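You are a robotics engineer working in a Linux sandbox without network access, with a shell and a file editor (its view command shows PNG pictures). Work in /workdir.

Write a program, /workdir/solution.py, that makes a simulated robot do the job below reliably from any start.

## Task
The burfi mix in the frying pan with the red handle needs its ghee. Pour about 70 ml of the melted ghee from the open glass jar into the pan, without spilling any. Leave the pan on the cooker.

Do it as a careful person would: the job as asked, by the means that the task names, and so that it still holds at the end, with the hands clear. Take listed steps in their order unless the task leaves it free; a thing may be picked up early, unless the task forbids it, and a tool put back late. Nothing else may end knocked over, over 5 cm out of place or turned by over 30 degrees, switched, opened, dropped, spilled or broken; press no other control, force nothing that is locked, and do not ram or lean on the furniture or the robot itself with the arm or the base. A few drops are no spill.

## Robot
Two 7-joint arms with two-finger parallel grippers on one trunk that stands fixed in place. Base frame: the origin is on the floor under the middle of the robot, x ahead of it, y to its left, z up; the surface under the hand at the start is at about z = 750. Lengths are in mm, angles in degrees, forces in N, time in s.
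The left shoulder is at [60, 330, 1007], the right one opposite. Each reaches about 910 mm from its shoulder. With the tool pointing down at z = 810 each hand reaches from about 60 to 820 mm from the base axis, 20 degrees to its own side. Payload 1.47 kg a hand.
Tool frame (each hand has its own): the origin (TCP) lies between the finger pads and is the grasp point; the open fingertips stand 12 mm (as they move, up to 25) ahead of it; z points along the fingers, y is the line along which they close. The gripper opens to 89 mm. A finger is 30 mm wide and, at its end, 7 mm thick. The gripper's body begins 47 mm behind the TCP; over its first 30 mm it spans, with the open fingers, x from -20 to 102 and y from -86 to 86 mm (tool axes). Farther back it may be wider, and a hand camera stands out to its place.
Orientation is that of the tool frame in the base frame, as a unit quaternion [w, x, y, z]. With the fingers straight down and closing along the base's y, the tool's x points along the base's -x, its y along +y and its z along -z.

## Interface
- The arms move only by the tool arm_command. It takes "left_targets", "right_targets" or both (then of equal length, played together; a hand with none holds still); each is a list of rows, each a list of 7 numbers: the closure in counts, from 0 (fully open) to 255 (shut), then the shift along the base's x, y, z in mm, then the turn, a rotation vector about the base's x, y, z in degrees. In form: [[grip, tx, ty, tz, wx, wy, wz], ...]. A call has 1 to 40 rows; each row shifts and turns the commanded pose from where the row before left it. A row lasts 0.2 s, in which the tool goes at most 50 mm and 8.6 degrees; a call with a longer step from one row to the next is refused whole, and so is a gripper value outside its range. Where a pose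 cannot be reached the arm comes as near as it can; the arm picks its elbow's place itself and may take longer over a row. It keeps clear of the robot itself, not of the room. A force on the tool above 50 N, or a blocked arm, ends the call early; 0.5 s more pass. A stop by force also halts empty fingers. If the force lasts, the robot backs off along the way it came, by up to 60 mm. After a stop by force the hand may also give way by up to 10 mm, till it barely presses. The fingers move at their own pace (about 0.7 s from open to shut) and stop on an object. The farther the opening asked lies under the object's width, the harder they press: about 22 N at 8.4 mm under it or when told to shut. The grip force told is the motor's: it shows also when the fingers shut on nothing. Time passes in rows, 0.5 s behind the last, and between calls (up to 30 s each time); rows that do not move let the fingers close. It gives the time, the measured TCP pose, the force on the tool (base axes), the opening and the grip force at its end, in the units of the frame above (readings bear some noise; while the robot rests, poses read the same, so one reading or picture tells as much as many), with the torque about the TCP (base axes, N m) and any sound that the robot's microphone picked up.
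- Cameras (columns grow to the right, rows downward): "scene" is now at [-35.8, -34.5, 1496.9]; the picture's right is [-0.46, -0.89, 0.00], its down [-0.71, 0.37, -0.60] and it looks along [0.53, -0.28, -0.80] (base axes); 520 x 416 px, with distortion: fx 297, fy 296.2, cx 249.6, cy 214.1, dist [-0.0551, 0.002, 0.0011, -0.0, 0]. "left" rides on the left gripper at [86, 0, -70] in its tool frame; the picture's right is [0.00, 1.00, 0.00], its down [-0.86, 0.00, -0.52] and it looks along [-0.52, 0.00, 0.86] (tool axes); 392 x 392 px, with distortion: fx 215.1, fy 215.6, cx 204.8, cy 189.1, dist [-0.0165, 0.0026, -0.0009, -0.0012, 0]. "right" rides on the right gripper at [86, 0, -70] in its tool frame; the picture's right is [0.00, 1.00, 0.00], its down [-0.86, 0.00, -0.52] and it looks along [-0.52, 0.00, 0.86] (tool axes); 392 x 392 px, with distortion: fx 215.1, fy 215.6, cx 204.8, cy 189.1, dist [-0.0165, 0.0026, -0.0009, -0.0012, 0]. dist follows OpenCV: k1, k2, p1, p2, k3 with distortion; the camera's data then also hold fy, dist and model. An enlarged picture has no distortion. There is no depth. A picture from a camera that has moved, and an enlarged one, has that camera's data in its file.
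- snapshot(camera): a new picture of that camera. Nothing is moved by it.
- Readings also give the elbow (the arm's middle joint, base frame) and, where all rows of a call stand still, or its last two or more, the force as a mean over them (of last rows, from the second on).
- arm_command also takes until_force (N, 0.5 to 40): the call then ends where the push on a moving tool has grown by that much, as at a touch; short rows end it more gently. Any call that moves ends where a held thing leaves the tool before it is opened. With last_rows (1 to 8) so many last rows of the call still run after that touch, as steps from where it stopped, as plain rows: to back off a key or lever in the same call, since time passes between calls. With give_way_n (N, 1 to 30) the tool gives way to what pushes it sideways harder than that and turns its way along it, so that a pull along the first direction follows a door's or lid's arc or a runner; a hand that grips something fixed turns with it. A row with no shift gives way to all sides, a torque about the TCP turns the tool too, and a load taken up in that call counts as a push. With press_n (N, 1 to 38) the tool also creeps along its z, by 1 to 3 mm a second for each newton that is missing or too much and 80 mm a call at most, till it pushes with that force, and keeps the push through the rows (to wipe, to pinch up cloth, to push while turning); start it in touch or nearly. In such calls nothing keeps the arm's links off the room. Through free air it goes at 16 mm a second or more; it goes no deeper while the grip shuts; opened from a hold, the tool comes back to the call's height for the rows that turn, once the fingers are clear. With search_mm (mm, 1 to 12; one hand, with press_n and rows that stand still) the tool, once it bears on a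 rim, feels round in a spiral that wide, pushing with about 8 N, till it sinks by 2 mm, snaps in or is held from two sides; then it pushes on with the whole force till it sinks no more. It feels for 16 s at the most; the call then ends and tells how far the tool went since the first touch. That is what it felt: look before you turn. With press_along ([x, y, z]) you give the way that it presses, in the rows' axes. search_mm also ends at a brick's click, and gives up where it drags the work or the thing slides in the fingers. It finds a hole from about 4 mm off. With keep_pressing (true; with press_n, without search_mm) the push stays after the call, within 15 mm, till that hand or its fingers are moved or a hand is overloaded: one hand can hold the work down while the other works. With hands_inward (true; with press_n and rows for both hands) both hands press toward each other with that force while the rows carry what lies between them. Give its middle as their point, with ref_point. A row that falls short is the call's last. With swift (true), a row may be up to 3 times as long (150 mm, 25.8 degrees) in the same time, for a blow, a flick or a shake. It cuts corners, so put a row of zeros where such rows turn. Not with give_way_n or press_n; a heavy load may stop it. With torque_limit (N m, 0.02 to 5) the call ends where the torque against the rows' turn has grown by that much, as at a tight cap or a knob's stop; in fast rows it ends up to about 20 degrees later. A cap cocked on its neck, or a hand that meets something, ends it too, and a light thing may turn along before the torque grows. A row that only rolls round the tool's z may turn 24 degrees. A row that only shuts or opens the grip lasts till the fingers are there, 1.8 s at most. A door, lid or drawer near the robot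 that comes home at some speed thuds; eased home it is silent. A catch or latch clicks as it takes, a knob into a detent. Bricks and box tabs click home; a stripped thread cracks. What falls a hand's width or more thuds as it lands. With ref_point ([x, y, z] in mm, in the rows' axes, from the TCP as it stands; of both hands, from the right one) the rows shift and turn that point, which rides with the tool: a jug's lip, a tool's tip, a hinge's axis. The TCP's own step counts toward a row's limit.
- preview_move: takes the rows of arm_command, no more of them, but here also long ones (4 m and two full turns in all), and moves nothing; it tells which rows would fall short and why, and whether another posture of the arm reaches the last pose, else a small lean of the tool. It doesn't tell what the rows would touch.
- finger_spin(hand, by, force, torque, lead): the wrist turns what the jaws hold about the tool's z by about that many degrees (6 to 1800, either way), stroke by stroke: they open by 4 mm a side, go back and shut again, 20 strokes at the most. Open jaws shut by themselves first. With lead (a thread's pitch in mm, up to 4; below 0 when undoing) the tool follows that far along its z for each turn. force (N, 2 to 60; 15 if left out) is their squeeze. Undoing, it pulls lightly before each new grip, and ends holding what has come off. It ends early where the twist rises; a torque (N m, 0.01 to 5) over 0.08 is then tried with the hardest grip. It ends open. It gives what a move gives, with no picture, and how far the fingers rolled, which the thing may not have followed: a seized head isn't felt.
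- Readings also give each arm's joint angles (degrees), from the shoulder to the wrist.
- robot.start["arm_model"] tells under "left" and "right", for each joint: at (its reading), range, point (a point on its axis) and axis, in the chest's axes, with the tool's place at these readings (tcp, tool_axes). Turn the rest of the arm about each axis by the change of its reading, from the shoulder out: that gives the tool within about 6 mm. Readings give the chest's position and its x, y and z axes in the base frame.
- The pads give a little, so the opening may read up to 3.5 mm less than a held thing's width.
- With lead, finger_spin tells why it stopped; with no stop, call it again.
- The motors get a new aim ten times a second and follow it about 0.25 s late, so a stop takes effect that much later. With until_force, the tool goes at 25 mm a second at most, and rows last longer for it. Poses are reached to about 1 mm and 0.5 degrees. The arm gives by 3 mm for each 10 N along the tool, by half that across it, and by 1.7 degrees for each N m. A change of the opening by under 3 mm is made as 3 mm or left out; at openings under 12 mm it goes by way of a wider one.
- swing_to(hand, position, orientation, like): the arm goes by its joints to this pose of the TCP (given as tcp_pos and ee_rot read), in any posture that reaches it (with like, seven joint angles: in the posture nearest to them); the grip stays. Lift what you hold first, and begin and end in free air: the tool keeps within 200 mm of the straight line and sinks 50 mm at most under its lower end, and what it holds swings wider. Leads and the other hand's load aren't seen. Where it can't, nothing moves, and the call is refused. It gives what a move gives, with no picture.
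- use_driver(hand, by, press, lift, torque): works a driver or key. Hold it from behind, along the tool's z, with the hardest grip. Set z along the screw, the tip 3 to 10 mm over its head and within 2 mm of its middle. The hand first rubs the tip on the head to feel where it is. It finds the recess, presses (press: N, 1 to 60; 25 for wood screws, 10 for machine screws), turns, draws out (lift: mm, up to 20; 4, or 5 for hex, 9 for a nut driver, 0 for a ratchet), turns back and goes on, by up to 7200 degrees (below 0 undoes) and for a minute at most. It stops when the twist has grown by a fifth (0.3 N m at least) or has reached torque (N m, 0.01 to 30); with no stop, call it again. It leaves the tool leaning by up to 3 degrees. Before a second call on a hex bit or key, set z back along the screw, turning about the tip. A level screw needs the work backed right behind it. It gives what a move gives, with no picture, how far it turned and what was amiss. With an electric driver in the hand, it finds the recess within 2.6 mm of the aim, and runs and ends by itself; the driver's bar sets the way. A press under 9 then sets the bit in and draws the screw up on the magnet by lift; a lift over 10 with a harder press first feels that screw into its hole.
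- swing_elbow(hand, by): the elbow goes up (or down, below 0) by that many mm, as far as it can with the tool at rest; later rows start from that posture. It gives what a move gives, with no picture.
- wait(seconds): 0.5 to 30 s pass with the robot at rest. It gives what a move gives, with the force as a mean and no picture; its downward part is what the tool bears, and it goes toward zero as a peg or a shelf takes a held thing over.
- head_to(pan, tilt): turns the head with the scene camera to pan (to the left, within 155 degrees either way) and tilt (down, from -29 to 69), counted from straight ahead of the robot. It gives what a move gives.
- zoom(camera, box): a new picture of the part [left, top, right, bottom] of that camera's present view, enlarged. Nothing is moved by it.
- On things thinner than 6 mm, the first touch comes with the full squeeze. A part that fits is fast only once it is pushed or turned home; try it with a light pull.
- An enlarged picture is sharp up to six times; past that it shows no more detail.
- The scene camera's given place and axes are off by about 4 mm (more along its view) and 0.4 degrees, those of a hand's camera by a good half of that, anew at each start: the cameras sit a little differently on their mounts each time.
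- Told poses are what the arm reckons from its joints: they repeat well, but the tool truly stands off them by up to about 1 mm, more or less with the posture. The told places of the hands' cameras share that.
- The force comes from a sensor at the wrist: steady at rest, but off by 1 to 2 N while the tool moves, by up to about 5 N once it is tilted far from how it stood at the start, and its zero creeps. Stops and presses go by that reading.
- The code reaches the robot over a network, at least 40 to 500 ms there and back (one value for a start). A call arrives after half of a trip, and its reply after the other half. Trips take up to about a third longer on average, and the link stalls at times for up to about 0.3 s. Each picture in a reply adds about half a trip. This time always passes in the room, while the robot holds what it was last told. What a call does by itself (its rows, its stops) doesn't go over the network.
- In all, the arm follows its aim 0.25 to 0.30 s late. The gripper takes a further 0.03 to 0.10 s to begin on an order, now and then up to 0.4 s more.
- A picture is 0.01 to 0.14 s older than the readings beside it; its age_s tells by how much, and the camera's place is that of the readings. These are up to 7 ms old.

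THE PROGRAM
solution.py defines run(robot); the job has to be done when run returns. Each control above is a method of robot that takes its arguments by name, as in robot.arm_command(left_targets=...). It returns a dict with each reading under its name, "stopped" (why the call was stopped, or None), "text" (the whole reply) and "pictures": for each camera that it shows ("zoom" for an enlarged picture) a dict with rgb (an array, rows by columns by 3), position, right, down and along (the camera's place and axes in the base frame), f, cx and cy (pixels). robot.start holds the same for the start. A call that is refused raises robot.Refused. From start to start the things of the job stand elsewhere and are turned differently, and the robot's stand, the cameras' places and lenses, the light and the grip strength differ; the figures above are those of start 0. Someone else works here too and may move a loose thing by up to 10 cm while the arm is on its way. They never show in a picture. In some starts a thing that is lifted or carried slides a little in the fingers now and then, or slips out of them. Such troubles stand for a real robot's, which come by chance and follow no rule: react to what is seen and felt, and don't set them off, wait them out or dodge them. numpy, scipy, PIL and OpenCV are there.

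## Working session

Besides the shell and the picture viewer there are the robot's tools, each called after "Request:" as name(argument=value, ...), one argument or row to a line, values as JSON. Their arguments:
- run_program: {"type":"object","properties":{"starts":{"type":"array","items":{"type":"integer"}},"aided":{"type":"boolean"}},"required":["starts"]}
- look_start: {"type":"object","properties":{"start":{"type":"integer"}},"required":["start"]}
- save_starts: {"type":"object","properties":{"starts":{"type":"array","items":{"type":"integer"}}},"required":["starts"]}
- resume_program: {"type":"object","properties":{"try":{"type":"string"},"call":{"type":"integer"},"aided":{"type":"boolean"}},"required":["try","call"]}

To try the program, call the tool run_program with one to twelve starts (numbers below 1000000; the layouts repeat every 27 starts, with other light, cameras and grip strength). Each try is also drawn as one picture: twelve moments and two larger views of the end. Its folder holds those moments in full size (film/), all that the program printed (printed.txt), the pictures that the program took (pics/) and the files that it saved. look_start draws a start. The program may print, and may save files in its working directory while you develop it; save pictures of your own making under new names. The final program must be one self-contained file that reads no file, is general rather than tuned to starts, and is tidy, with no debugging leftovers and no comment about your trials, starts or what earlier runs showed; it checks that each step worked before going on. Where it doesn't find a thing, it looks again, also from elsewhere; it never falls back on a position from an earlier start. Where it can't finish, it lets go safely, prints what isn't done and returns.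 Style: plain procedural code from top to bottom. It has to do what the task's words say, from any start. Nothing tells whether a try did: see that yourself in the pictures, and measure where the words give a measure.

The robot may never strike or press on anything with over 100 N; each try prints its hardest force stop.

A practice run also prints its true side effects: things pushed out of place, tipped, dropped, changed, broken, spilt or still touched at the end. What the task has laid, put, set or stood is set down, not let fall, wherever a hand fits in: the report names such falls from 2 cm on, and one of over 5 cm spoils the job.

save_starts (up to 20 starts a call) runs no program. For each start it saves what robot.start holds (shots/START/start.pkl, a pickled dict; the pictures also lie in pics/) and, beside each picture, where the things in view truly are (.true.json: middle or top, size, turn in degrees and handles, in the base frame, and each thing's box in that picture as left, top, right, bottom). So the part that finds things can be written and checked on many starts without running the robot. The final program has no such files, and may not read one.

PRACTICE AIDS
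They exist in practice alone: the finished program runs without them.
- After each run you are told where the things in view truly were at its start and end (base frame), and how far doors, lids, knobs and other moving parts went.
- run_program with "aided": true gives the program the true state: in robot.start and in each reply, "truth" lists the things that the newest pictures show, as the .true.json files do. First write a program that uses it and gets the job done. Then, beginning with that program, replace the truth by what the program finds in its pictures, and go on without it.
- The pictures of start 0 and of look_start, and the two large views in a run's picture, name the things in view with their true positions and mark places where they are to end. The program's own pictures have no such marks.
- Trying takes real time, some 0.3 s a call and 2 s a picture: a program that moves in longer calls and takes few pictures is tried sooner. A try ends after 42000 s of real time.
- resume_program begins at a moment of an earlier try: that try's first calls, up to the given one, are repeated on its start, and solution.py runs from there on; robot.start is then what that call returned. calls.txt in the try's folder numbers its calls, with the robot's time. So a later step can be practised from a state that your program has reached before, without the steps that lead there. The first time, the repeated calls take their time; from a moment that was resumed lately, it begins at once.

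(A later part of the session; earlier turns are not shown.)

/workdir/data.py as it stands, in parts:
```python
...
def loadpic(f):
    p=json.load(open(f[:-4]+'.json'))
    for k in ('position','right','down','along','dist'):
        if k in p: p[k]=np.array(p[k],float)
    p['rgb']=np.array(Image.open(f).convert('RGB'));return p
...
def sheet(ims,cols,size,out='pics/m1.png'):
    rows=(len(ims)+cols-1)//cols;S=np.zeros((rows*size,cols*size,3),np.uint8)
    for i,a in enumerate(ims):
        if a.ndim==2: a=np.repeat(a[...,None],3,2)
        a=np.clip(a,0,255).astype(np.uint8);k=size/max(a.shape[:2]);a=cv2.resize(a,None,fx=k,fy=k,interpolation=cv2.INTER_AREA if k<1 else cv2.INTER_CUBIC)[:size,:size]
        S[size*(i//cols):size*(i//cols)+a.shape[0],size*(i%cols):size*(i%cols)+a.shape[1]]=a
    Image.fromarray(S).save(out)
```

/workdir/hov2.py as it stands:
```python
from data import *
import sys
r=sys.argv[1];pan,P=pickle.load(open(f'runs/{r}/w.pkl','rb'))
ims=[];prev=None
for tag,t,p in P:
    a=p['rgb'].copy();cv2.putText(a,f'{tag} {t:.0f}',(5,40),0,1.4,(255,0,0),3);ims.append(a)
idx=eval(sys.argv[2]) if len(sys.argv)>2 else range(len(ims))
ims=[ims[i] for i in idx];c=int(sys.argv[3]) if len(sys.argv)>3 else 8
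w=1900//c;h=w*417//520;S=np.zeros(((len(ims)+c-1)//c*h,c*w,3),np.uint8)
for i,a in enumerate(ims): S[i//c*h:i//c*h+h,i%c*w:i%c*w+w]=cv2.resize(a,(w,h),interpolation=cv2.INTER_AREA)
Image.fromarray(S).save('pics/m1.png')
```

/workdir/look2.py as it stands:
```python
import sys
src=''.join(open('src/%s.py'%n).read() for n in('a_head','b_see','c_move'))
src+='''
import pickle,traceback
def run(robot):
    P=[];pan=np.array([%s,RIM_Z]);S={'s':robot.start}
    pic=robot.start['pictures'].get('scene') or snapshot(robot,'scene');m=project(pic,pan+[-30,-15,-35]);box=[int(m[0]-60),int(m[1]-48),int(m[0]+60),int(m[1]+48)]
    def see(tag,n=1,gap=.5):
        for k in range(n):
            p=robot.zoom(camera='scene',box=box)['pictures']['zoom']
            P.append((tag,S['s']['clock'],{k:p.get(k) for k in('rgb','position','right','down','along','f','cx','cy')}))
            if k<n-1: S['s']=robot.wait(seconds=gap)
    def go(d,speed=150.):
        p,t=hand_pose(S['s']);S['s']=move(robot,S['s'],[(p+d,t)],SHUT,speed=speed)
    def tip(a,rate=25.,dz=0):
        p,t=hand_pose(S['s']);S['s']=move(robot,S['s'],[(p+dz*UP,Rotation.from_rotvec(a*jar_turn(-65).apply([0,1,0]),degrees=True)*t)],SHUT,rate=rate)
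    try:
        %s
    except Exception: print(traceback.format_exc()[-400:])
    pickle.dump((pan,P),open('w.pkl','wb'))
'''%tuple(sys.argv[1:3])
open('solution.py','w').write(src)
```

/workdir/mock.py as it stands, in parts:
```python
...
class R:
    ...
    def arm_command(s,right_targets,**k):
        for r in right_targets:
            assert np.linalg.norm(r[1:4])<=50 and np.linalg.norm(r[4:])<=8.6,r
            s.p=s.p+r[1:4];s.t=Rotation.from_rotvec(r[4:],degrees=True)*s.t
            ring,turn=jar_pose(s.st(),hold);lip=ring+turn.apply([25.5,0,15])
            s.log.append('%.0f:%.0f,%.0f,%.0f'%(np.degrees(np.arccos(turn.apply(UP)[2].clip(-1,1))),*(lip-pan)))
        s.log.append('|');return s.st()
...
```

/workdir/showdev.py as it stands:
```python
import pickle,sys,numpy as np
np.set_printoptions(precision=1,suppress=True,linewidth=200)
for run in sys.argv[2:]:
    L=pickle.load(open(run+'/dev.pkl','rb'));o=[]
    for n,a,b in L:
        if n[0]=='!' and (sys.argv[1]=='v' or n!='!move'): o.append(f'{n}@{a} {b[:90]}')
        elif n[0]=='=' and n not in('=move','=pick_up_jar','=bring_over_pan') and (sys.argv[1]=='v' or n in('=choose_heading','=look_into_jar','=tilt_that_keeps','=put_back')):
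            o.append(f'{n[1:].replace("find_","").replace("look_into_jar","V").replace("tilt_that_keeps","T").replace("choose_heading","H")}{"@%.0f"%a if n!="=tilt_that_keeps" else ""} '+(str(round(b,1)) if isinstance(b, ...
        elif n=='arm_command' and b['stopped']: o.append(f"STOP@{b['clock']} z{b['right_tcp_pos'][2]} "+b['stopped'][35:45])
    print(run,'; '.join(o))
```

Request:
run_program(
  starts=[1011,1005,1016,1017,1018,1019,1020,1023],
)

```text
start 1011: the program ran to its end; ended at 67 s after 42 calls; force stops 0; side effects: none; picture: runs/032_start1011/film.png
truly, at the start (base frame, mm): ghee jar middle [436.0, 84.0, 799.0], turned -95.0 degrees; frying pan middle [588.0, -164.0, 854.0], turned 43.0 degrees; minus key middle [414.0, -25.0, 811.0], slid to -0.0 (shut 0.0, open 0.0); ghee jar lid middle [370.0, 210.0, 757.0], turned 90.0 degrees; plus key middle [414.0, -48.0, 811.0], slid to -0.0 (shut 0.0, open 0.0); mixer jar lid middle [378.0, 325.0, 769.0], turned 90.0 degrees; wooden paddle middle [482.0, 312.0, 755.0], turned 90.0 degrees; heat key middle [414.0, -252.0, 811.0], slid to -0.0 (shut 0.0, open 0.0); power key middle [414.0, -275.0, 811.0], slid to -0.0 (shut 0.0, open 0.0); speed knob middle [384.0, 427.0, 800.0], turned to 0.0 degrees (shut 0.0, open 120.0); burfi portion middle [568.0, 349.0, 771.0]; white plate middle [649.0, 155.0, 760.0], turned 90.0 degrees
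truly, at the end (base frame, mm): ghee jar middle [440.0, 83.0, 799.0], turned -105.0 degrees; frying pan middle [588.0, -164.0, 854.0], turned 43.0 degrees; ghee jar lid middle [370.0, 210.0, 757.0], turned 90.0 degrees; minus key middle [415.0, -25.0, 811.0], slid to -0.0 (shut 0.0, open 0.0); plus key middle [415.0, -48.0, 811.0], slid to -0.0 (shut 0.0, open 0.0); wooden paddle middle [482.0, 312.0, 755.0], turned 90.0 degrees; mixer jar lid middle [378.0, 325.0, 769.0], turned 90.0 degrees; white plate middle [649.0, 155.0, 760.0], turned 90.0 degrees; burfi portion middle [568.0, 349.0, 771.0]; speed knob middle [384.0, 427.0, 800.0], turned to 0.0 degrees (shut 0.0, open 120.0); mixer grinder middle [434.0, 513.0, 816.0], turned -30.0 degrees; wooden board middle [625.0, 375.0, 756.0], turned 93.0 degrees; induction cooker middle [582.0, -150.0, 781.0], turned 90.0 degrees; burfi portion middle [623.0, 407.0, 772.0]; burfi portion middle [678.0, 358.0, 771.0]; heat key middle [415.0, -252.0, 811.0], slid to -0.0 (shut 0.0, open 0.0)
truly, parts that move: minus key slides from 0 (shut) to 0 (open) mm: -0 at the start, -0 to -0 on the way, -0 at the end; plus key slides from 0 (shut) to 0 (open) mm: -0 at the start, -0 to -0 on the way, -0 at the end; heat key slides from 0 (shut) to 0 (open) mm: -0 at the start, -0 to -0 on the way, -0 at the end; power key slides from 0 (shut) to 0 (open) mm: -0 at the start, -0 to -0 on the way, -0 at the end; speed knob turns from 0 (shut) to 120 (open) degrees: 0 at the start, 0 to 0 on the way, 0 at the end
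Poured about 65 ml of ghee into the pan.

start 1005: the program ran to its end; ended at 74 s after 42 calls; force stops 0; side effects: none; picture: runs/032_start1005/film.png
truly, at the start (base frame, mm): ghee jar middle [368.0, 133.0, 799.0], turned 14.0 degrees; frying pan middle [573.0, -140.0, 854.0], turned 12.0 degrees; minus key middle [414.0, 25.0, 811.0], slid to -0.0 (shut 0.0, open 0.0); plus key middle [414.0, 2.0, 811.0], slid to -0.0 (shut 0.0, open 0.0); heat key middle [415.0, -202.0, 811.0], slid to -0.0 (shut 0.0, open 0.0); power key middle [415.0, -225.0, 811.0], slid to -0.0 (shut 0.0, open 0.0); ghee jar lid middle [370.0, 260.0, 757.0], turned 90.0 degrees
truly, at the end (base frame, mm): ghee jar middle [372.0, 134.0, 799.0], turned 25.0 degrees; frying pan middle [573.0, -140.0, 854.0], turned 12.0 degrees; minus key middle [414.0, 25.0, 811.0], slid to -0.0 (shut 0.0, open 0.0); ghee jar lid middle [370.0, 260.0, 757.0], turned 90.0 degrees; plus key middle [414.0, 2.0, 811.0], slid to -0.0 (shut 0.0, open 0.0); mixer jar lid middle [378.0, 375.0, 769.0], turned 90.0 degrees; wooden paddle middle [482.0, 363.0, 755.0], turned 90.0 degrees; speed knob middle [384.0, 477.0, 800.0], turned to 0.0 degrees (shut 0.0, open 120.0); mixer grinder middle [433.0, 563.0, 816.0], turned -30.0 degrees; white plate middle [649.0, 205.0, 760.0], turned 90.0 degrees; burfi portion middle [567.0, 399.0, 771.0]; heat key middle [415.0, -202.0, 811.0], slid to -0.0 (shut 0.0, open 0.0); induction cooker middle [582.0, -100.0, 781.0], turned 90.0 degrees; wooden board middle [625.0, 425.0, 756.0], turned 93.0 degrees
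truly, parts that move: minus key slides from 0 (shut) to 0 (open) mm: -0 at the start, -0 to -0 on the way, -0 at the end; plus key slides from 0 (shut) to 0 (open) mm: -0 at the start, -0 to -0 on the way, -0 at the end; heat key slides from 0 (shut) to 0 (open) mm: -0 at the start, -0 to -0 on the way, -0 at the end; power key slides from 0 (shut) to 0 (open) mm: -0 at the start, -0 to -0 on the way, -0 at the end; speed knob turns from 0 (shut) to 120 (open) degrees: 0 at the start, 0 to 0 on the way, 0 at the end
Poured about 71 ml of ghee into the pan.

start 1016: the program ran to its end; ended at 87 s after 52 calls; force stops 0; side effects: spilled 8 ml or g; spilled 8 ml, and the words allow no drop; something was spilt; picture: runs/032_start1016/film.png
truly, at the start (base frame, mm): ghee jar middle [243.0, 121.0, 799.0], turned -127.0 degrees; frying pan middle [457.0, -119.0, 854.0], turned 82.0 degrees; minus key middle [314.0, 25.0, 811.0], slid to -0.0 (shut 0.0, open 0.0); plus key middle [314.0, 2.0, 811.0], slid to -0.0 (shut 0.0, open 0.0); heat key middle [315.0, -202.0, 811.0], slid to -0.0 (shut 0.0, open 0.0); power key middle [315.0, -225.0, 811.0], slid to -0.0 (shut 0.0, open 0.0); induction cooker middle [482.0, -100.0, 781.0], turned 90.0 degrees; ghee jar lid middle [270.0, 260.0, 757.0], turned 90.0 degrees; white plate middle [549.0, 205.0, 760.0], turned 90.0 degrees; ghee lump middle [462.0, -322.0, 763.0]; wooden paddle middle [382.0, 363.0, 755.0], turned 90.0 degrees
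truly, at the end (base frame, mm): ghee jar middle [249.0, 121.0, 799.0], turned -130.0 degrees; frying pan middle [460.0, -130.0, 854.0], turned 83.0 degrees; minus key middle [314.0, 25.0, 811.0], slid to -0.0 (shut 0.0, open 0.0); plus key middle [314.0, 2.0, 811.0], slid to -0.0 (shut 0.0, open 0.0); ghee jar lid middle [270.0, 260.0, 757.0], turned 90.0 degrees; mixer jar lid middle [278.0, 375.0, 769.0], turned 90.0 degrees; wooden paddle middle [382.0, 363.0, 755.0], turned 90.0 degrees; mixer grinder middle [333.0, 563.0, 816.0], turned -30.0 degrees; speed knob middle [284.0, 477.0, 800.0], turned to 0.0 degrees (shut 0.0, open 120.0); heat key middle [315.0, -202.0, 811.0], slid to -0.0 (shut 0.0, open 0.0); power key middle [315.0, -225.0, 811.0], slid to -0.0 (shut 0.0, open 0.0); induction cooker middle [482.0, -100.0, 781.0], turned 90.0 degrees; white plate middle [549.0, 205.0, 760.0], turned 90.0 degrees; burfi portion middle [467.0, 399.0, 771.0]; burfi portion middle [523.0, 458.0, 772.0]; wooden board middle [525.0, 425.0, 756.0], turned 93.0 degrees
truly, parts that move: minus key slides from 0 (shut) to 0 (open) mm: -0 at the start, -0 to -0 on the way, -0 at the end; plus key slides from 0 (shut) to 0 (open) mm: -0 at the start, -0 to -0 on the way, -0 at the end; heat key slides from 0 (shut) to 0 (open) mm: -0 at the start, -0 to -0 on the way, -0 at the end; power key slides from 0 (shut) to 0 (open) mm: -0 at the start, -0 to -0 on the way, -0 at the end; speed knob turns from 0 (shut) to 120 (open) degrees: 0 at the start, 0 to 0 on the way, 0 at the end
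Not done as asked: poured about 82 ml of ghee into the pan.

start 1017: the program ran to its end; ended at 62 s after 42 calls; force stops 0; side effects: none; picture: runs/032_start1017/film.png
truly, at the start (base frame, mm): ghee jar middle [348.0, 137.0, 799.0], turned 31.0 degrees; frying pan middle [552.0, -155.0, 854.0], turned -174.0 degrees; heat key middle [415.0, -202.0, 811.0], slid to -0.0 (shut 0.0, open 0.0); power key middle [415.0, -225.0, 811.0], slid to -0.0 (shut 0.0, open 0.0); plus key middle [414.0, 2.0, 811.0], slid to -0.0 (shut 0.0, open 0.0); minus key middle [414.0, 25.0, 811.0], slid to -0.0 (shut 0.0, open 0.0); induction cooker middle [582.0, -100.0, 781.0], turned 90.0 degrees; ghee jar lid middle [370.0, 260.0, 757.0], turned 90.0 degrees; checked towel middle [405.0, -392.0, 754.0], its own corners [[462.0, -498.0, 751.0], [460.0, -274.0, 751.0], [341.0, -290.0, 763.0], [344.0, -509.0, 757.0]], 34% lying open; ghee lump middle [562.0, -322.0, 763.0]; mixer jar lid middle [378.0, 375.0, 769.0], turned 90.0 degrees
truly, at the end (base frame, mm): ghee jar middle [347.0, 136.0, 799.0], turned 31.0 degrees; frying pan middle [552.0, -155.0, 854.0], turned -174.0 degrees; minus key middle [414.0, 25.0, 811.0], slid to -0.0 (shut 0.0, open 0.0); ghee jar lid middle [370.0, 260.0, 757.0], turned 90.0 degrees; plus key middle [414.0, 2.0, 811.0], slid to -0.0 (shut 0.0, open 0.0); mixer jar lid middle [378.0, 375.0, 769.0], turned 90.0 degrees; wooden paddle middle [482.0, 363.0, 755.0], turned 90.0 degrees; speed knob middle [384.0, 477.0, 800.0], turned to 0.0 degrees (shut 0.0, open 120.0); mixer grinder middle [433.0, 563.0, 816.0], turned -30.0 degrees; heat key middle [415.0, -202.0, 811.0], slid to -0.0 (shut 0.0, open 0.0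); power key middle [415.0, -225.0, 811.0], slid to -0.0 (shut 0.0, open 0.0); induction cooker middle [582.0, -100.0, 781.0], turned 90.0 degrees; white plate middle [649.0, 205.0, 760.0], turned 90.0 degrees; burfi portion middle [567.0, 399.0, 771.0]
truly, parts that move: heat key slides from 0 (shut) to 0 (open) mm: -0 at the start, -0 to -0 on the way, -0 at the end; power key slides from 0 (shut) to 0 (open) mm: -0 at the start, -0 to -0 on the way, -0 at the end; plus key slides from 0 (shut) to 0 (open) mm: -0 at the start, -0 to -0 on the way, -0 at the end; minus key slides from 0 (shut) to 0 (open) mm: -0 at the start, -0 to -0 on the way, -0 at the end; speed knob turns from 0 (shut) to 120 (open) degrees: 0 at the start, 0 to 0 on the way, 0 at the end
Poured about 73 ml of ghee into the pan.

start 1018: the program ran to its end; ended at 74 s after 42 calls; force stops 0; side effects: none; picture: runs/032_start1018/film.png
truly, at the start (base frame, mm): ghee jar middle [367.0, 164.0, 799.0], turned 148.0 degrees; frying pan middle [576.0, -98.0, 854.0], turned 24.0 degrees; heat key middle [414.0, -202.0, 811.0], slid to -0.0 (shut 0.0, open 0.0); power key middle [414.0, -225.0, 811.0], slid to -0.0 (shut 0.0, open 0.0); plus key middle [414.0, 2.0, 811.0], slid to -0.0 (shut 0.0, open 0.0); minus key middle [414.0, 25.0, 811.0], slid to -0.0 (shut 0.0, open 0.0); ghee jar lid middle [370.0, 260.0, 757.0], turned 90.0 degrees; mixer jar lid middle [378.0, 375.0, 769.0], turned 90.0 degrees; wooden paddle middle [482.0, 362.0, 755.0], turned 90.0 degrees; induction cooker middle [582.0, -100.0, 781.0], turned 90.0 degrees; speed knob middle [384.0, 477.0, 800.0], turned to 0.0 degrees (shut 0.0, open 120.0); burfi portion middle [568.0, 399.0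, 771.0]; white plate middle [649.0, 205.0, 760.0], turned 90.0 degrees; ghee lump middle [562.0, -322.0, 763.0]; checked towel middle [405.0, -392.0, 754.0], its own corners [[462.0, -498.0, 751.0], [459.0, -274.0, 751.0], [340.0, -290.0, 763.0], [344.0, -509.0, 757.0]], 34% lying open; mixer grinder middle [434.0, 563.0, 816.0], turned -30.0 degrees
truly, at the end (base frame, mm): ghee jar middle [368.0, 165.0, 799.0], turned 154.0 degrees; frying pan middle [576.0, -98.0, 854.0], turned 24.0 degrees; ghee jar lid middle [370.0, 260.0, 757.0], turned 90.0 degrees; minus key middle [415.0, 25.0, 811.0], slid to -0.0 (shut 0.0, open 0.0); plus key middle [415.0, 2.0, 811.0], slid to -0.0 (shut 0.0, open 0.0); mixer jar lid middle [378.0, 375.0, 769.0], turned 90.0 degrees; wooden paddle middle [482.0, 362.0, 755.0], turned 90.0 degrees; speed knob middle [384.0, 477.0, 800.0], turned to 0.0 degrees (shut 0.0, open 120.0); mixer grinder middle [434.0, 563.0, 816.0], turned -30.0 degrees; burfi portion middle [568.0, 399.0, 771.0]; white plate middle [649.0, 205.0, 760.0], turned 90.0 degrees; induction cooker middle [582.0, -100.0, 781.0], turned 90.0 degrees; wooden board middle [625.0, 425.0, 756.0], turned 93.0 degrees
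truly, parts that move: heat key slides from 0 (shut) to 0 (open) mm: -0 at the start, -0 to -0 on the way, -0 at the end; power key slides from 0 (shut) to 0 (open) mm: -0 at the start, -0 to -0 on the way, -0 at the end; plus key slides from 0 (shut) to 0 (open) mm: -0 at the start, -0 to -0 on the way, -0 at the end; minus key slides from 0 (shut) to 0 (open) mm: -0 at the start, -0 to -0 on the way, -0 at the end; speed knob turns from 0 (shut) to 120 (open) degrees: 0 at the start, 0 to 0 on the way, 0 at the end
Poured about 71 ml of ghee into the pan.

start 1019: the program ran to its end; ended at 70 s after 42 calls; force stops 0; side effects: none; picture: runs/032_start1019/film.png
truly, at the start (base frame, mm): ghee jar middle [318.0, 68.0, 799.0], turned -136.0 degrees; frying pan middle [497.0, -193.0, 854.0], turned -176.0 degrees; heat key middle [365.0, -252.0, 811.0], slid to -0.0 (shut 0.0, open 0.0); power key middle [365.0, -275.0, 811.0], slid to -0.0 (shut 0.0, open 0.0); plus key middle [365.0, -48.0, 811.0], slid to -0.0 (shut 0.0, open 0.0); induction cooker middle [532.0, -150.0, 781.0], turned 90.0 degrees; minus key middle [365.0, -25.0, 811.0], slid to -0.0 (shut 0.0, open 0.0); ghee lump middle [512.0, -372.0, 763.0]; checked towel middle [355.0, -442.0, 754.0], its own corners [[412.0, -548.0, 751.0], [410.0, -324.0, 751.0], [291.0, -340.0, 763.0], [294.0, -559.0, 757.0]], 34% lying open; flowered plate middle [537.0, -391.0, 760.0], turned 90.0 degrees; polythene sheet middle [573.0, -367.0, 764.0], its own corners [[635.0, -409.0, 771.0], [563.0, -294.0, 776.0], [565.0, -307.0, 777.0], [618.0, -408.0, 797.0]], 44% lying open; ghee jar lid middle [320.0, 210.0, 757.0], turned 90.0 degrees
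truly, at the end (base frame, mm): ghee jar middle [320.0, 67.0, 799.0], turned -145.0 degrees; frying pan middle [497.0, -193.0, 854.0], turned -176.0 degrees; minus key middle [365.0, -25.0, 811.0], slid to -0.0 (shut 0.0, open 0.0); plus key middle [365.0, -48.0, 811.0], slid to -0.0 (shut 0.0, open 0.0); ghee jar lid middle [320.0, 210.0, 757.0], turned 90.0 degrees; mixer jar lid middle [328.0, 325.0, 769.0], turned 90.0 degrees; wooden paddle middle [432.0, 313.0, 755.0], turned 90.0 degrees; mixer grinder middle [384.0, 513.0, 816.0], turned -30.0 degrees; speed knob middle [334.0, 427.0, 800.0], turned to 0.0 degrees (shut 0.0, open 120.0); heat key middle [365.0, -252.0, 811.0], slid to -0.0 (shut 0.0, open 0.0); induction cooker middle [532.0, -150.0, 781.0], turned 90.0 degrees; power key middle [365.0, -275.0, 811.0], slid to -0.0 (shut 0.0, open 0.0); white plate middle [599.0, 155.0, 760.0], turned 90.0 degrees; burfi portion middle [517.0, 349.0, 771.0]
truly, parts that move: heat key slides from 0 (shut) to 0 (open) mm: -0 at the start, -0 to -0 on the way, -0 at the end; power key slides from 0 (shut) to 0 (open) mm: -0 at the start, -0 to -0 on the way, -0 at the end; plus key slides from 0 (shut) to 0 (open) mm: -0 at the start, -0 to -0 on the way, -0 at the end; minus key slides from 0 (shut) to 0 (open) mm: -0 at the start, -0 to -0 on the way, -0 at the end; speed knob turns from 0 (shut) to 120 (open) degrees: 0 at the start, 0 to 0 on the way, 0 at the end
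Poured about 70 ml of ghee into the pan.

start 1020: the program ran to its end; ended at 63 s after 42 calls; force stops 0; side effects: none; picture: runs/032_start1020/film.png
truly, at the start (base frame, mm): ghee jar middle [263.0, 113.0, 799.0], turned -104.0 degrees; frying pan middle [534.0, -153.0, 854.0], turned 69.0 degrees; minus key middle [315.0, -25.0, 811.0], slid to -0.0 (shut 0.0, open 0.0); heat key middle [315.0, -252.0, 811.0], slid to -0.0 (shut 0.0, open 0.0); plus key middle [315.0, -48.0, 811.0], slid to -0.0 (shut 0.0, open 0.0); power key middle [315.0, -275.0, 811.0], slid to -0.0 (shut 0.0, open 0.0); ghee jar lid middle [270.0, 210.0, 757.0], turned 90.0 degrees; induction cooker middle [482.0, -150.0, 781.0], turned 90.0 degrees; wooden paddle middle [382.0, 313.0, 755.0], turned 90.0 degrees; white plate middle [549.0, 155.0, 760.0], turned 90.0 degrees
truly, at the end (base frame, mm): ghee jar middle [269.0, 112.0, 799.0], turned -105.0 degrees; frying pan middle [534.0, -153.0, 854.0], turned 69.0 degrees; ghee jar lid middle [270.0, 210.0, 757.0], turned 90.0 degrees; minus key middle [315.0, -25.0, 811.0], slid to -0.0 (shut 0.0, open 0.0); plus key middle [315.0, -48.0, 811.0], slid to -0.0 (shut 0.0, open 0.0); mixer jar lid middle [278.0, 325.0, 769.0], turned 90.0 degrees; wooden paddle middle [382.0, 313.0, 755.0], turned 90.0 degrees; mixer grinder middle [334.0, 513.0, 816.0], turned -30.0 degrees; speed knob middle [284.0, 427.0, 800.0], turned to 0.0 degrees (shut 0.0, open 120.0); white plate middle [549.0, 155.0, 760.0], turned 90.0 degrees; burfi portion middle [467.0, 349.0, 771.0]; induction cooker middle [482.0, -150.0, 781.0], turned 90.0 degrees; burfi portion middle [523.0, 408.0, 772.0]; wooden board middle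 [525.0, 375.0, 756.0], turned 93.0 degrees
truly, parts that move: minus key slides from 0 (shut) to 0 (open) mm: -0 at the start, -0 to -0 on the way, -0 at the end; heat key slides from 0 (shut) to 0 (open) mm: -0 at the start, -0 to -0 on the way, -0 at the end; plus key slides from 0 (shut) to 0 (open) mm: -0 at the start, -0 to -0 on the way, -0 at the end; power key slides from 0 (shut) to 0 (open) mm: -0 at the start, -0 to -0 on the way, -0 at the end; speed knob turns from 0 (shut) to 120 (open) degrees: 0 at the start, 0 to 0 on the way, 0 at the end
Poured about 71 ml of ghee into the pan.

start 1023: the program ran to its end; ended at 64 s after 42 calls; force stops 0; side effects: none; picture: runs/032_start1023/film.png
truly, at the start (base frame, mm): ghee jar middle [312.0, 28.0, 799.0], turned 136.0 degrees; frying pan middle [581.0, -236.0, 854.0], turned -163.0 degrees; heat key middle [365.0, -302.0, 811.0], slid to -0.0 (shut 0.0, open 0.0); power key middle [365.0, -325.0, 811.0], slid to -0.0 (shut 0.0, open 0.0); minus key middle [365.0, -75.0, 811.0], slid to -0.0 (shut 0.0, open 0.0); plus key middle [365.0, -98.0, 811.0], slid to -0.0 (shut 0.0, open 0.0); ghee jar lid middle [320.0, 160.0, 757.0], turned 90.0 degrees; induction cooker middle [532.0, -200.0, 781.0], turned 90.0 degrees; wooden paddle middle [432.0, 263.0, 755.0], turned 90.0 degrees; mixer jar lid middle [328.0, 275.0, 769.0], turned 90.0 degrees; ghee lump middle [512.0, -422.0, 763.0]; white plate middle [599.0, 105.0, 760.0], turned 90.0 degrees; checked towel middle [355.0, -492.0, 754.0], its own corners [[412.0, -598.0, 751.0], [410.0, -374.0, 751.0], [291.0, -390.0, 763.0], [294.0, -609.0, 757.0]], 34% lying open; speed knob middle [334.0, 377.0, 800.0], turned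 to 0.0 degrees (shut 0.0, open 120.0); burfi portion middle [517.0, 299.0, 771.0]; flowered plate middle [537.0, -441.0, 760.0], turned 90.0 degrees
truly, at the end (base frame, mm): ghee jar middle [312.0, 24.0, 799.0], turned 135.0 degrees; frying pan middle [581.0, -236.0, 854.0], turned -163.0 degrees; minus key middle [365.0, -75.0, 811.0], slid to -0.0 (shut 0.0, open 0.0); plus key middle [365.0, -98.0, 811.0], slid to -0.0 (shut 0.0, open 0.0); ghee jar lid middle [320.0, 160.0, 757.0], turned 90.0 degrees; mixer jar lid middle [328.0, 275.0, 769.0], turned 90.0 degrees; wooden paddle middle [432.0, 263.0, 755.0], turned 90.0 degrees; mixer grinder middle [384.0, 463.0, 816.0], turned -30.0 degrees; speed knob middle [334.0, 377.0, 800.0], turned to 0.0 degrees (shut 0.0, open 120.0); induction cooker middle [532.0, -200.0, 781.0], turned 90.0 degrees; white plate middle [599.0, 105.0, 760.0], turned 90.0 degrees; burfi portion middle [517.0, 299.0, 771.0]
truly, parts that move: heat key slides from 0 (shut) to 0 (open) mm: -0 at the start, -0 to -0 on the way, -0 at the end; power key slides from 0 (shut) to 0 (open) mm: -0 at the start, -0 to -0 on the way, -0 at the end; minus key slides from 0 (shut) to 0 (open) mm: -0 at the start, -0 to -0 on the way, -0 at the end; plus key slides from 0 (shut) to 0 (open) mm: -0 at the start, -0 to -0 on the way, -0 at the end; speed knob turns from 0 (shut) to 120 (open) degrees: 0 at the start, 0 to 0 on the way, 0 at the end
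Poured about 69 ml of ghee into the pan.
```

```bash
cd /workdir; python3 showdev.py s runs/032_*; python3 showdev.py v runs/032_start1016; python3 - <<'EOF'
import pickle,numpy as np
L=pickle.load(open('runs/032_start1016/dev.pkl','rb'));n=0
for e in L:
    if e[0][0] in '=!': continue
    n+=1
    if e[0] in('arm_command','swing_to'):
        print(n,e[2]['clock'],e[2]['right_tcp_pos'],e[2]['right_contact_force'],e[2]['right_opening'],e[2]['right_elbow'],np.round(e[2]['right_joint angles']).astype(int),e[2]['stopped'])
EOF
```

```text
runs/032_start1005 H@11 -20; V@36 94.0; V@39 94.0; V@42 94.6; T 74.4; T 91.0; V@58 23.3; STOP@66.8 z809.2  force on ; put_back@74 None
runs/032_start1011 H@10 -60; V@33 120.1; V@35 119.2; V@38 119.9; T 69.5; T 84.0; V@52 55.0; STOP@60.3 z806.6  force on ; put_back@66 None
runs/032_start1016 H@9 5; V@31 113.2; V@32 112.2; V@34 112.6; T 70.8; T 85.7; V@47 55.7; T 82.6; T 86.7; V@60 52.6; T 83.4; T 87.5; V@73 30.6; STOP@81.7 z821.1  force on ; put_back@86 None
runs/032_start1017 H@10 -5; V@31 102.9; V@33 102.2; V@35 103.9; T 72.7; T 88.2; V@48 30.4; STOP@56.6 z806.2  force on ; put_back@62 None
runs/032_start1018 H@10 -5; V@35 86.0; V@37 87.4; V@40 85.7; T 76.0; T 95.0; V@57 15.3; STOP@67.1 z806.1  force on ; put_back@74 None
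runs/032_start1019 H@11 -10; V@35 123.5; V@37 123.4; V@40 123.1; T 68.8; T 83.2; V@54 52.8; STOP@63.1 z813.7 force on t; put_back@69 None
runs/032_start1020 H@10 0; V@32 93.7; V@33 92.8; V@35 95.0; T 74.5; T 91.2; V@49 22.7; STOP@57.8 z815.4  force on ; put_back@62 None
runs/032_start1023 H@10 -10; V@32 121.6; V@34 122.5; V@36 122.7; T 69.0; T 83.4; V@50 53.1; STOP@58.4 z806.4  force on ; put_back@64 None
runs/032_start1016 pan@3 [ 461.5 -165.   857. ]; jar@3 [247.7 124.5 833. ]; H@9 5; jar@12 [244.3 120.9 833. ]; jar@17 [244.6 121.3 833. ]; jar@21 [243.7 120.6 833. ]; held_ring@22 [243.1 119.5 835.2]; pan@30 [ 455.  -169.5  857. ]; held_ring@31 [ 422.2  -98.2 1044.9]; surface@31 [ 422.6  -98.8 1001.9]; V@31 113.2; held_ring@32 [ 410.  -101.4 1045.3]; surface@32 [ 410.5 -102.6 1002. ]; V@32 112.2; held_ring@34 [ 432.1  -92.4 1044.3]; surface@34 [ 432.6  -93.  1001.1]; V@34 112.6; measure_ghee@34 (np.float64(112.68109501683061),); pan@34 [ 456.  -169.5  857. ]; T 70.8; T 85.7; tip_and_return@47 None; held_ring@47 [ 422.2  -97.6 1044. ]; surface@47 [ 423.8 -100.7  982.7]; V@47 55.7; pan@47 [ 458.5 -182.5  857. ]; T 82.6; T 86.7; tip_and_return@60 None; held_ring@60 [ 421.1  -95.8 1043. ]; surface@60 [ 423.2 -100.   980.7]; V@60 52.6; pan@60 [ 459.  -183.5  857. ]; T 83.4; T 87.5; tip_and_return@73 None; held_ring@73 [ 419.2  -94.4 1038.3]; surface@73 [ 423.5 -103.7  969.6]; V@73 30.6; STOP@81.7 z821.1  force on ; held_ring@82 [241.9 119.1 836.5]; jar@86 [250.7 119.9 833. ]; put_back@86 None
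1 3.0 [346.9, -182.0, 1156.9] [0.0, 0.0, -0.2] 88.8 [41.9, -447.2, 1280.1] [  69  -32  -27  111  -14   98 -136] None
5 9.2 [380.1, -99.6, 1049.7] [-0.1, 0.2, -0.1] 88.8 [91.9, -446.2, 1279.0] [ 93 -32 -29 137 -57  78 103] None
7 12.4 [182.2, 119.2, 932.5] [0.3, -0.2, 0.3] 88.8 [43.1, -247.0, 1291.9] [107   6  -8 129 -64  70 131] None
9 16.9 [180.5, 115.2, 841.6] [0.0, -0.1, 0.3] 88.8 [24.0, -194.0, 1269.0] [109  18 -12 130 -68  63 143] None
11 20.6 [240.4, 120.2, 806.1] [-0.1, -0.2, -0.1] 88.8 [34.8, -164.0, 1253.0] [103  24 -15 129 -75  55 146] None
13 22.0 [240.0, 120.6, 806.5] [0.1, -0.8, 3.5] 66.1 [34.8, -164.0, 1253.0] [103  24 -15 129 -75  55 146] None
16 25.9 [239.7, 120.4, 1017.9] [0.4, -0.1, -2.8] 65.2 [60.8, -290.2, 1302.2] [102  -2 -11 126 -65  71 119] None
18 29.5 [428.8, -89.1, 1015.6] [-0.2, 0.0, -3.0] 65.2 [95.1, -215.9, 1280.0] [ 86  14 -32 107 -42  95 128] None
20 30.8 [421.6, -94.2, 1016.6] [-0.5, 0.4, -3.0] 65.2 [92.8, -223.0, 1283.2] [ 87  13 -31 108 -42  96 129] None
23 32.2 [409.1, -97.3, 1016.6] [-0.1, -0.1, -3.1] 65.2 [90.8, -230.0, 1285.8] [ 88  11 -31 110 -42  97 130] None
26 33.9 [431.6, -88.5, 1016.3] [-0.4, 0.1, -2.9] 65.2 [96.2, -215.9, 1280.1] [ 86  14 -31 106 -42  95 128] None
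30 41.2 [436.1, -127.5, 916.1] [0.2, -0.1, -2.2] 65.2 [107.0, -327.0, 1301.0] [ 77  -2 -60 129  28  60  66] None
31 47.2 [420.9, -92.8, 1017.6] [-0.8, 0.3, -2.1] 65.2 [92.1, -223.9, 1283.0] [ 87  13 -32 108 -42  96 129] None
35 54.0 [437.5, -129.6, 917.7] [-0.1, -0.2, -2.1] 65.2 [108.9, -324.1, 1300.9] [ 78  -2 -63 129  32  62  62] None
36 60.2 [419.6, -91.0, 1019.4] [-0.2, 0.3, -2.4] 65.2 [96.0, -230.0, 1284.9] [ 83  12 -28 107 -41  96 129] None
40 66.9 [439.6, -134.1, 919.3] [-0.2, -0.1, -2.3] 65.5 [114.1, -310.2, 1299.0] [ 77   2 -66 127  38  67  56] None
41 72.9 [418.3, -90.3, 1022.4] [-0.5, 0.0, -2.3] 65.5 [96.0, -239.9, 1288.0] [ 82   9 -27 108 -40  95 128] None
45 79.0 [237.0, 119.7, 859.0] [0.3, 0.0, -2.4] 65.5 [57.2, -221.9, 1285.1] [ 99  11 -15 131 -63  49 128] None
46 81.7 [238.1, 119.6, 821.1] [0.3, -0.4, -0.1] 65.5 [50.0, -195.8, 1272.9] [101  17 -18 131 -65  45 132] stopped in row 11 (right hand): the force on the tool changed by as much as was asked; the commanded pose now lies on the row's line, as far along as the tool got
50 84.3 [238.1, 119.6, 821.0] [0.1, -0.1, 0.2] 88.8 [50.0, -195.8, 1272.9] [101  17 -18 131 -65  45 132] None
51 86.3 [205.8, 116.1, 928.1] [0.1, 0.0, -0.3] 88.8 [58.0, -269.0, 1297.9] [103   2 -14 130 -56  59 120] None
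```

View /workdir/runs/032_start1016/film.png

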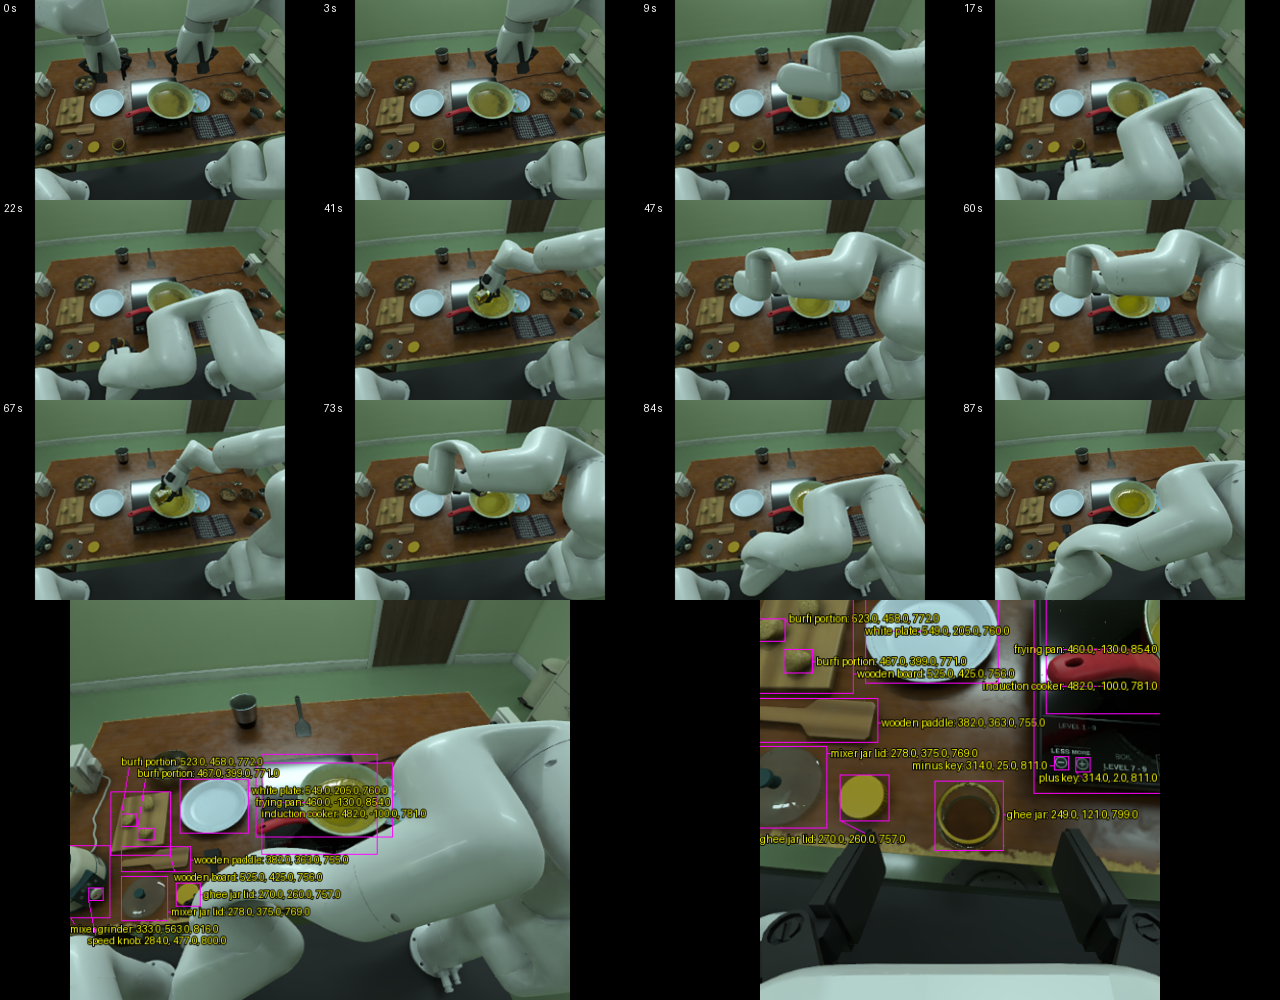

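```bash
cd /workdir && ls runs/032_start1016/pics | grep png | tr '\n' ' '; python3 -c "
from data import *
r='032_start1016'
fs=sorted(glob.glob(f'runs/{r}/pics/*_right.png'));ims=[]
for f in [fs[i] for i in (9,10,12,14)]:
    a=loadpic(f)['rgb'].copy();cv2.putText(a,f[-13:-4],(5,20),0,.6,(255,255,0),2);ims.append(a)
for f in sorted(glob.glob(f'runs/{r}/film/*'))[5:9:3]:
    a=np.array(Image.open(f).convert('RGB'));print(a.shape);ims.append(a[100:300,220:420])
sheet(ims,3,600)"
```

```text
000_left.png 000_right.png 000_scene.png 002_scene.png 003_scene.png 004_zoom.png 009_right.png 012_right.png 014_right.png 017_right.png 018_zoom.png 023_right.png 025_right.png 026_zoom.png 028_right.png 029_zoom.png 031_right.png 032_zoom.png 033_right.png 038_right.png 039_zoom.png 040_right.png 045_right.png 046_zoom.png 047_right.png 052_right.png 053_zoom.png 058_right.png 059_zoom.png 064_right.png (400, 640, 3)
(400, 640, 3)
```

View /workdir/pics/m1.png

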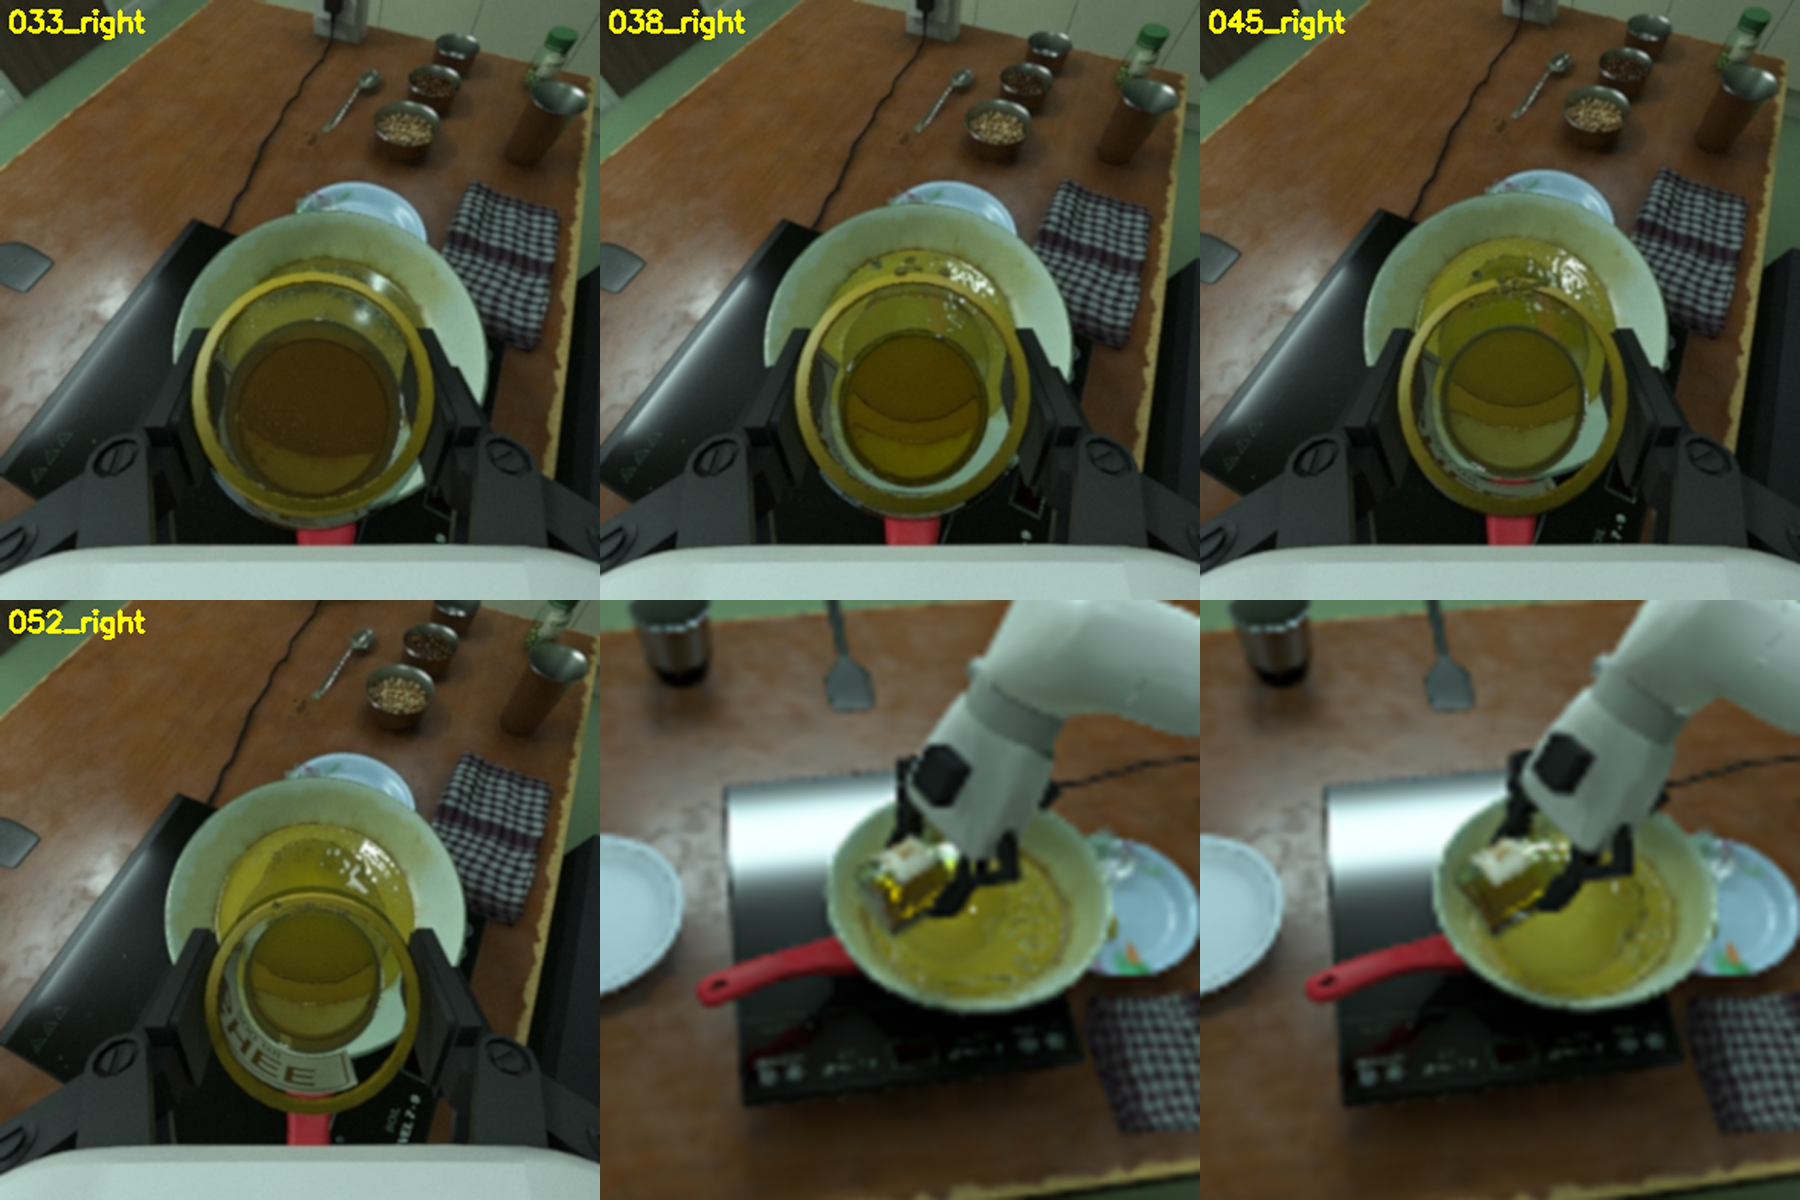

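```bash
cd /workdir && sed -i "s/if k<n-1: S\['s'\]=robot.wait(seconds=gap)/if k<n-1 and gap: S['s']=robot.wait(seconds=gap)/" look2.py && python3 - <<'EOF'
import pickle,subprocess
L=[e for e in pickle.load(open('runs/032_start1016/dev.pkl','rb')) if e[0][0] not in '=!']
rows=[[round(v,2) for v in r] for r in L[30][1]['right_targets'][15:]];print(len(rows),rows[0],rows[-1])
subprocess.run(['python3','look2.py','480,-150',f"see('hold',9,0);S['s']=robot.arm_command(right_targets={rows});print(S['s']['clock']);see('up',3,1.)"])
EOF
python3 -m py_compile solution.py
```

```text
12 [255, -0.64, 1.91, 3.78, -6.41, -3.06, -0.12] [255, 0.73, -1.56, 1.92, -6.47, -3.02, 0.0]
```

Request:
resume_program(
  try="032_start1016",
  call=30,
)

```text
start 1016: the program ran to its end; ended at 50 s after 16 calls; force stops 0; side effects: none; picture: runs/033_start1016/film.png
truly, at the start (base frame, mm): ghee jar middle [243.0, 121.0, 799.0], turned -127.0 degrees; frying pan middle [457.0, -119.0, 854.0], turned 82.0 degrees; minus key middle [314.0, 25.0, 811.0], slid to -0.0 (shut 0.0, open 0.0); plus key middle [314.0, 2.0, 811.0], slid to -0.0 (shut 0.0, open 0.0); heat key middle [315.0, -202.0, 811.0], slid to -0.0 (shut 0.0, open 0.0); power key middle [315.0, -225.0, 811.0], slid to -0.0 (shut 0.0, open 0.0); induction cooker middle [482.0, -100.0, 781.0], turned 90.0 degrees; ghee jar lid middle [270.0, 260.0, 757.0], turned 90.0 degrees; white plate middle [549.0, 205.0, 760.0], turned 90.0 degrees; ghee lump middle [462.0, -322.0, 763.0]; wooden paddle middle [382.0, 363.0, 755.0], turned 90.0 degrees
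truly, at the end (base frame, mm): ghee jar middle [423.0, -97.0, 1007.0], turned 160.0 degrees; frying pan middle [460.0, -127.0, 854.0], turned 82.0 degrees; induction cooker middle [482.0, -100.0, 781.0], turned 90.0 degrees; plus key middle [314.0, 2.0, 811.0], slid to -0.0 (shut 0.0, open 0.0); heat key middle [315.0, -202.0, 811.0], slid to -0.0 (shut 0.0, open 0.0); minus key middle [314.0, 25.0, 811.0], slid to -0.0 (shut 0.0, open 0.0); power key middle [315.0, -225.0, 811.0], slid to -0.0 (shut 0.0, open 0.0); ghee lump middle [462.0, -322.0, 763.0]; mixer grinder middle [333.0, 563.0, 816.0], turned -30.0 degrees; speed knob middle [284.0, 477.0, 800.0], turned to 0.0 degrees (shut 0.0, open 120.0); flowered plate middle [487.0, -341.0, 760.0], turned 90.0 degrees; white plate middle [549.0, 205.0, 760.0], turned 90.0 degrees; checked towel middle [305.0, -392.0, 754.0], its own corners [[362.0, -498.0, 751.0], [360.0, -274.0, 751.0], [241.0, -290.0, 763.0], [244.0, -509.0, 757.0]], 34% lying open; mixer jar lid middle [278.0, 375.0, 769.0], turned 90.0 degrees; burfi portion middle [467.0, 399.0, 771.0]; burfi portion middle [523.0, 458.0, 772.0]
truly, parts that move: minus key slides from 0 (shut) to 0 (open) mm: -0 at the start, -0 to -0 on the way, -0 at the end; plus key slides from 0 (shut) to 0 (open) mm: -0 at the start, -0 to -0 on the way, -0 at the end; heat key slides from 0 (shut) to 0 (open) mm: -0 at the start, -0 to -0 on the way, -0 at the end; power key slides from 0 (shut) to 0 (open) mm: -0 at the start, -0 to -0 on the way, -0 at the end; speed knob turns from 0 (shut) to 120 (open) degrees: 0 at the start, 0 to 0 on the way, 0 at the end
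46.0
```

```bash
cd /workdir && r=$(ls runs | tail -1); echo $r; tr '\n' ';' < runs/$r/calls.txt | tail -c 330; python3 hov2.py $r "range(len(P))" 4
```

```text
033_start1016
and;27 34.0 s snapshot;28 34.2 s zoom;29 34.4 s snapshot;30 41.2 s arm_command;31 41.3 s snapshot;32 41.5 s zoom;33 41.6 s zoom;34 41.8 s zoom;35 42.0 s zoom;36 42.2 s zoom;37 42.4 s zoom;38 42.5 s zoom;39 42.7 s zoom;40 42.9 s zoom;41 46.0 s arm_command;42 46.1 s zoom;43 47.8 s wait;44 47.9 s zoom;45 49.6 s wait;46 49.7 s zoom;
```

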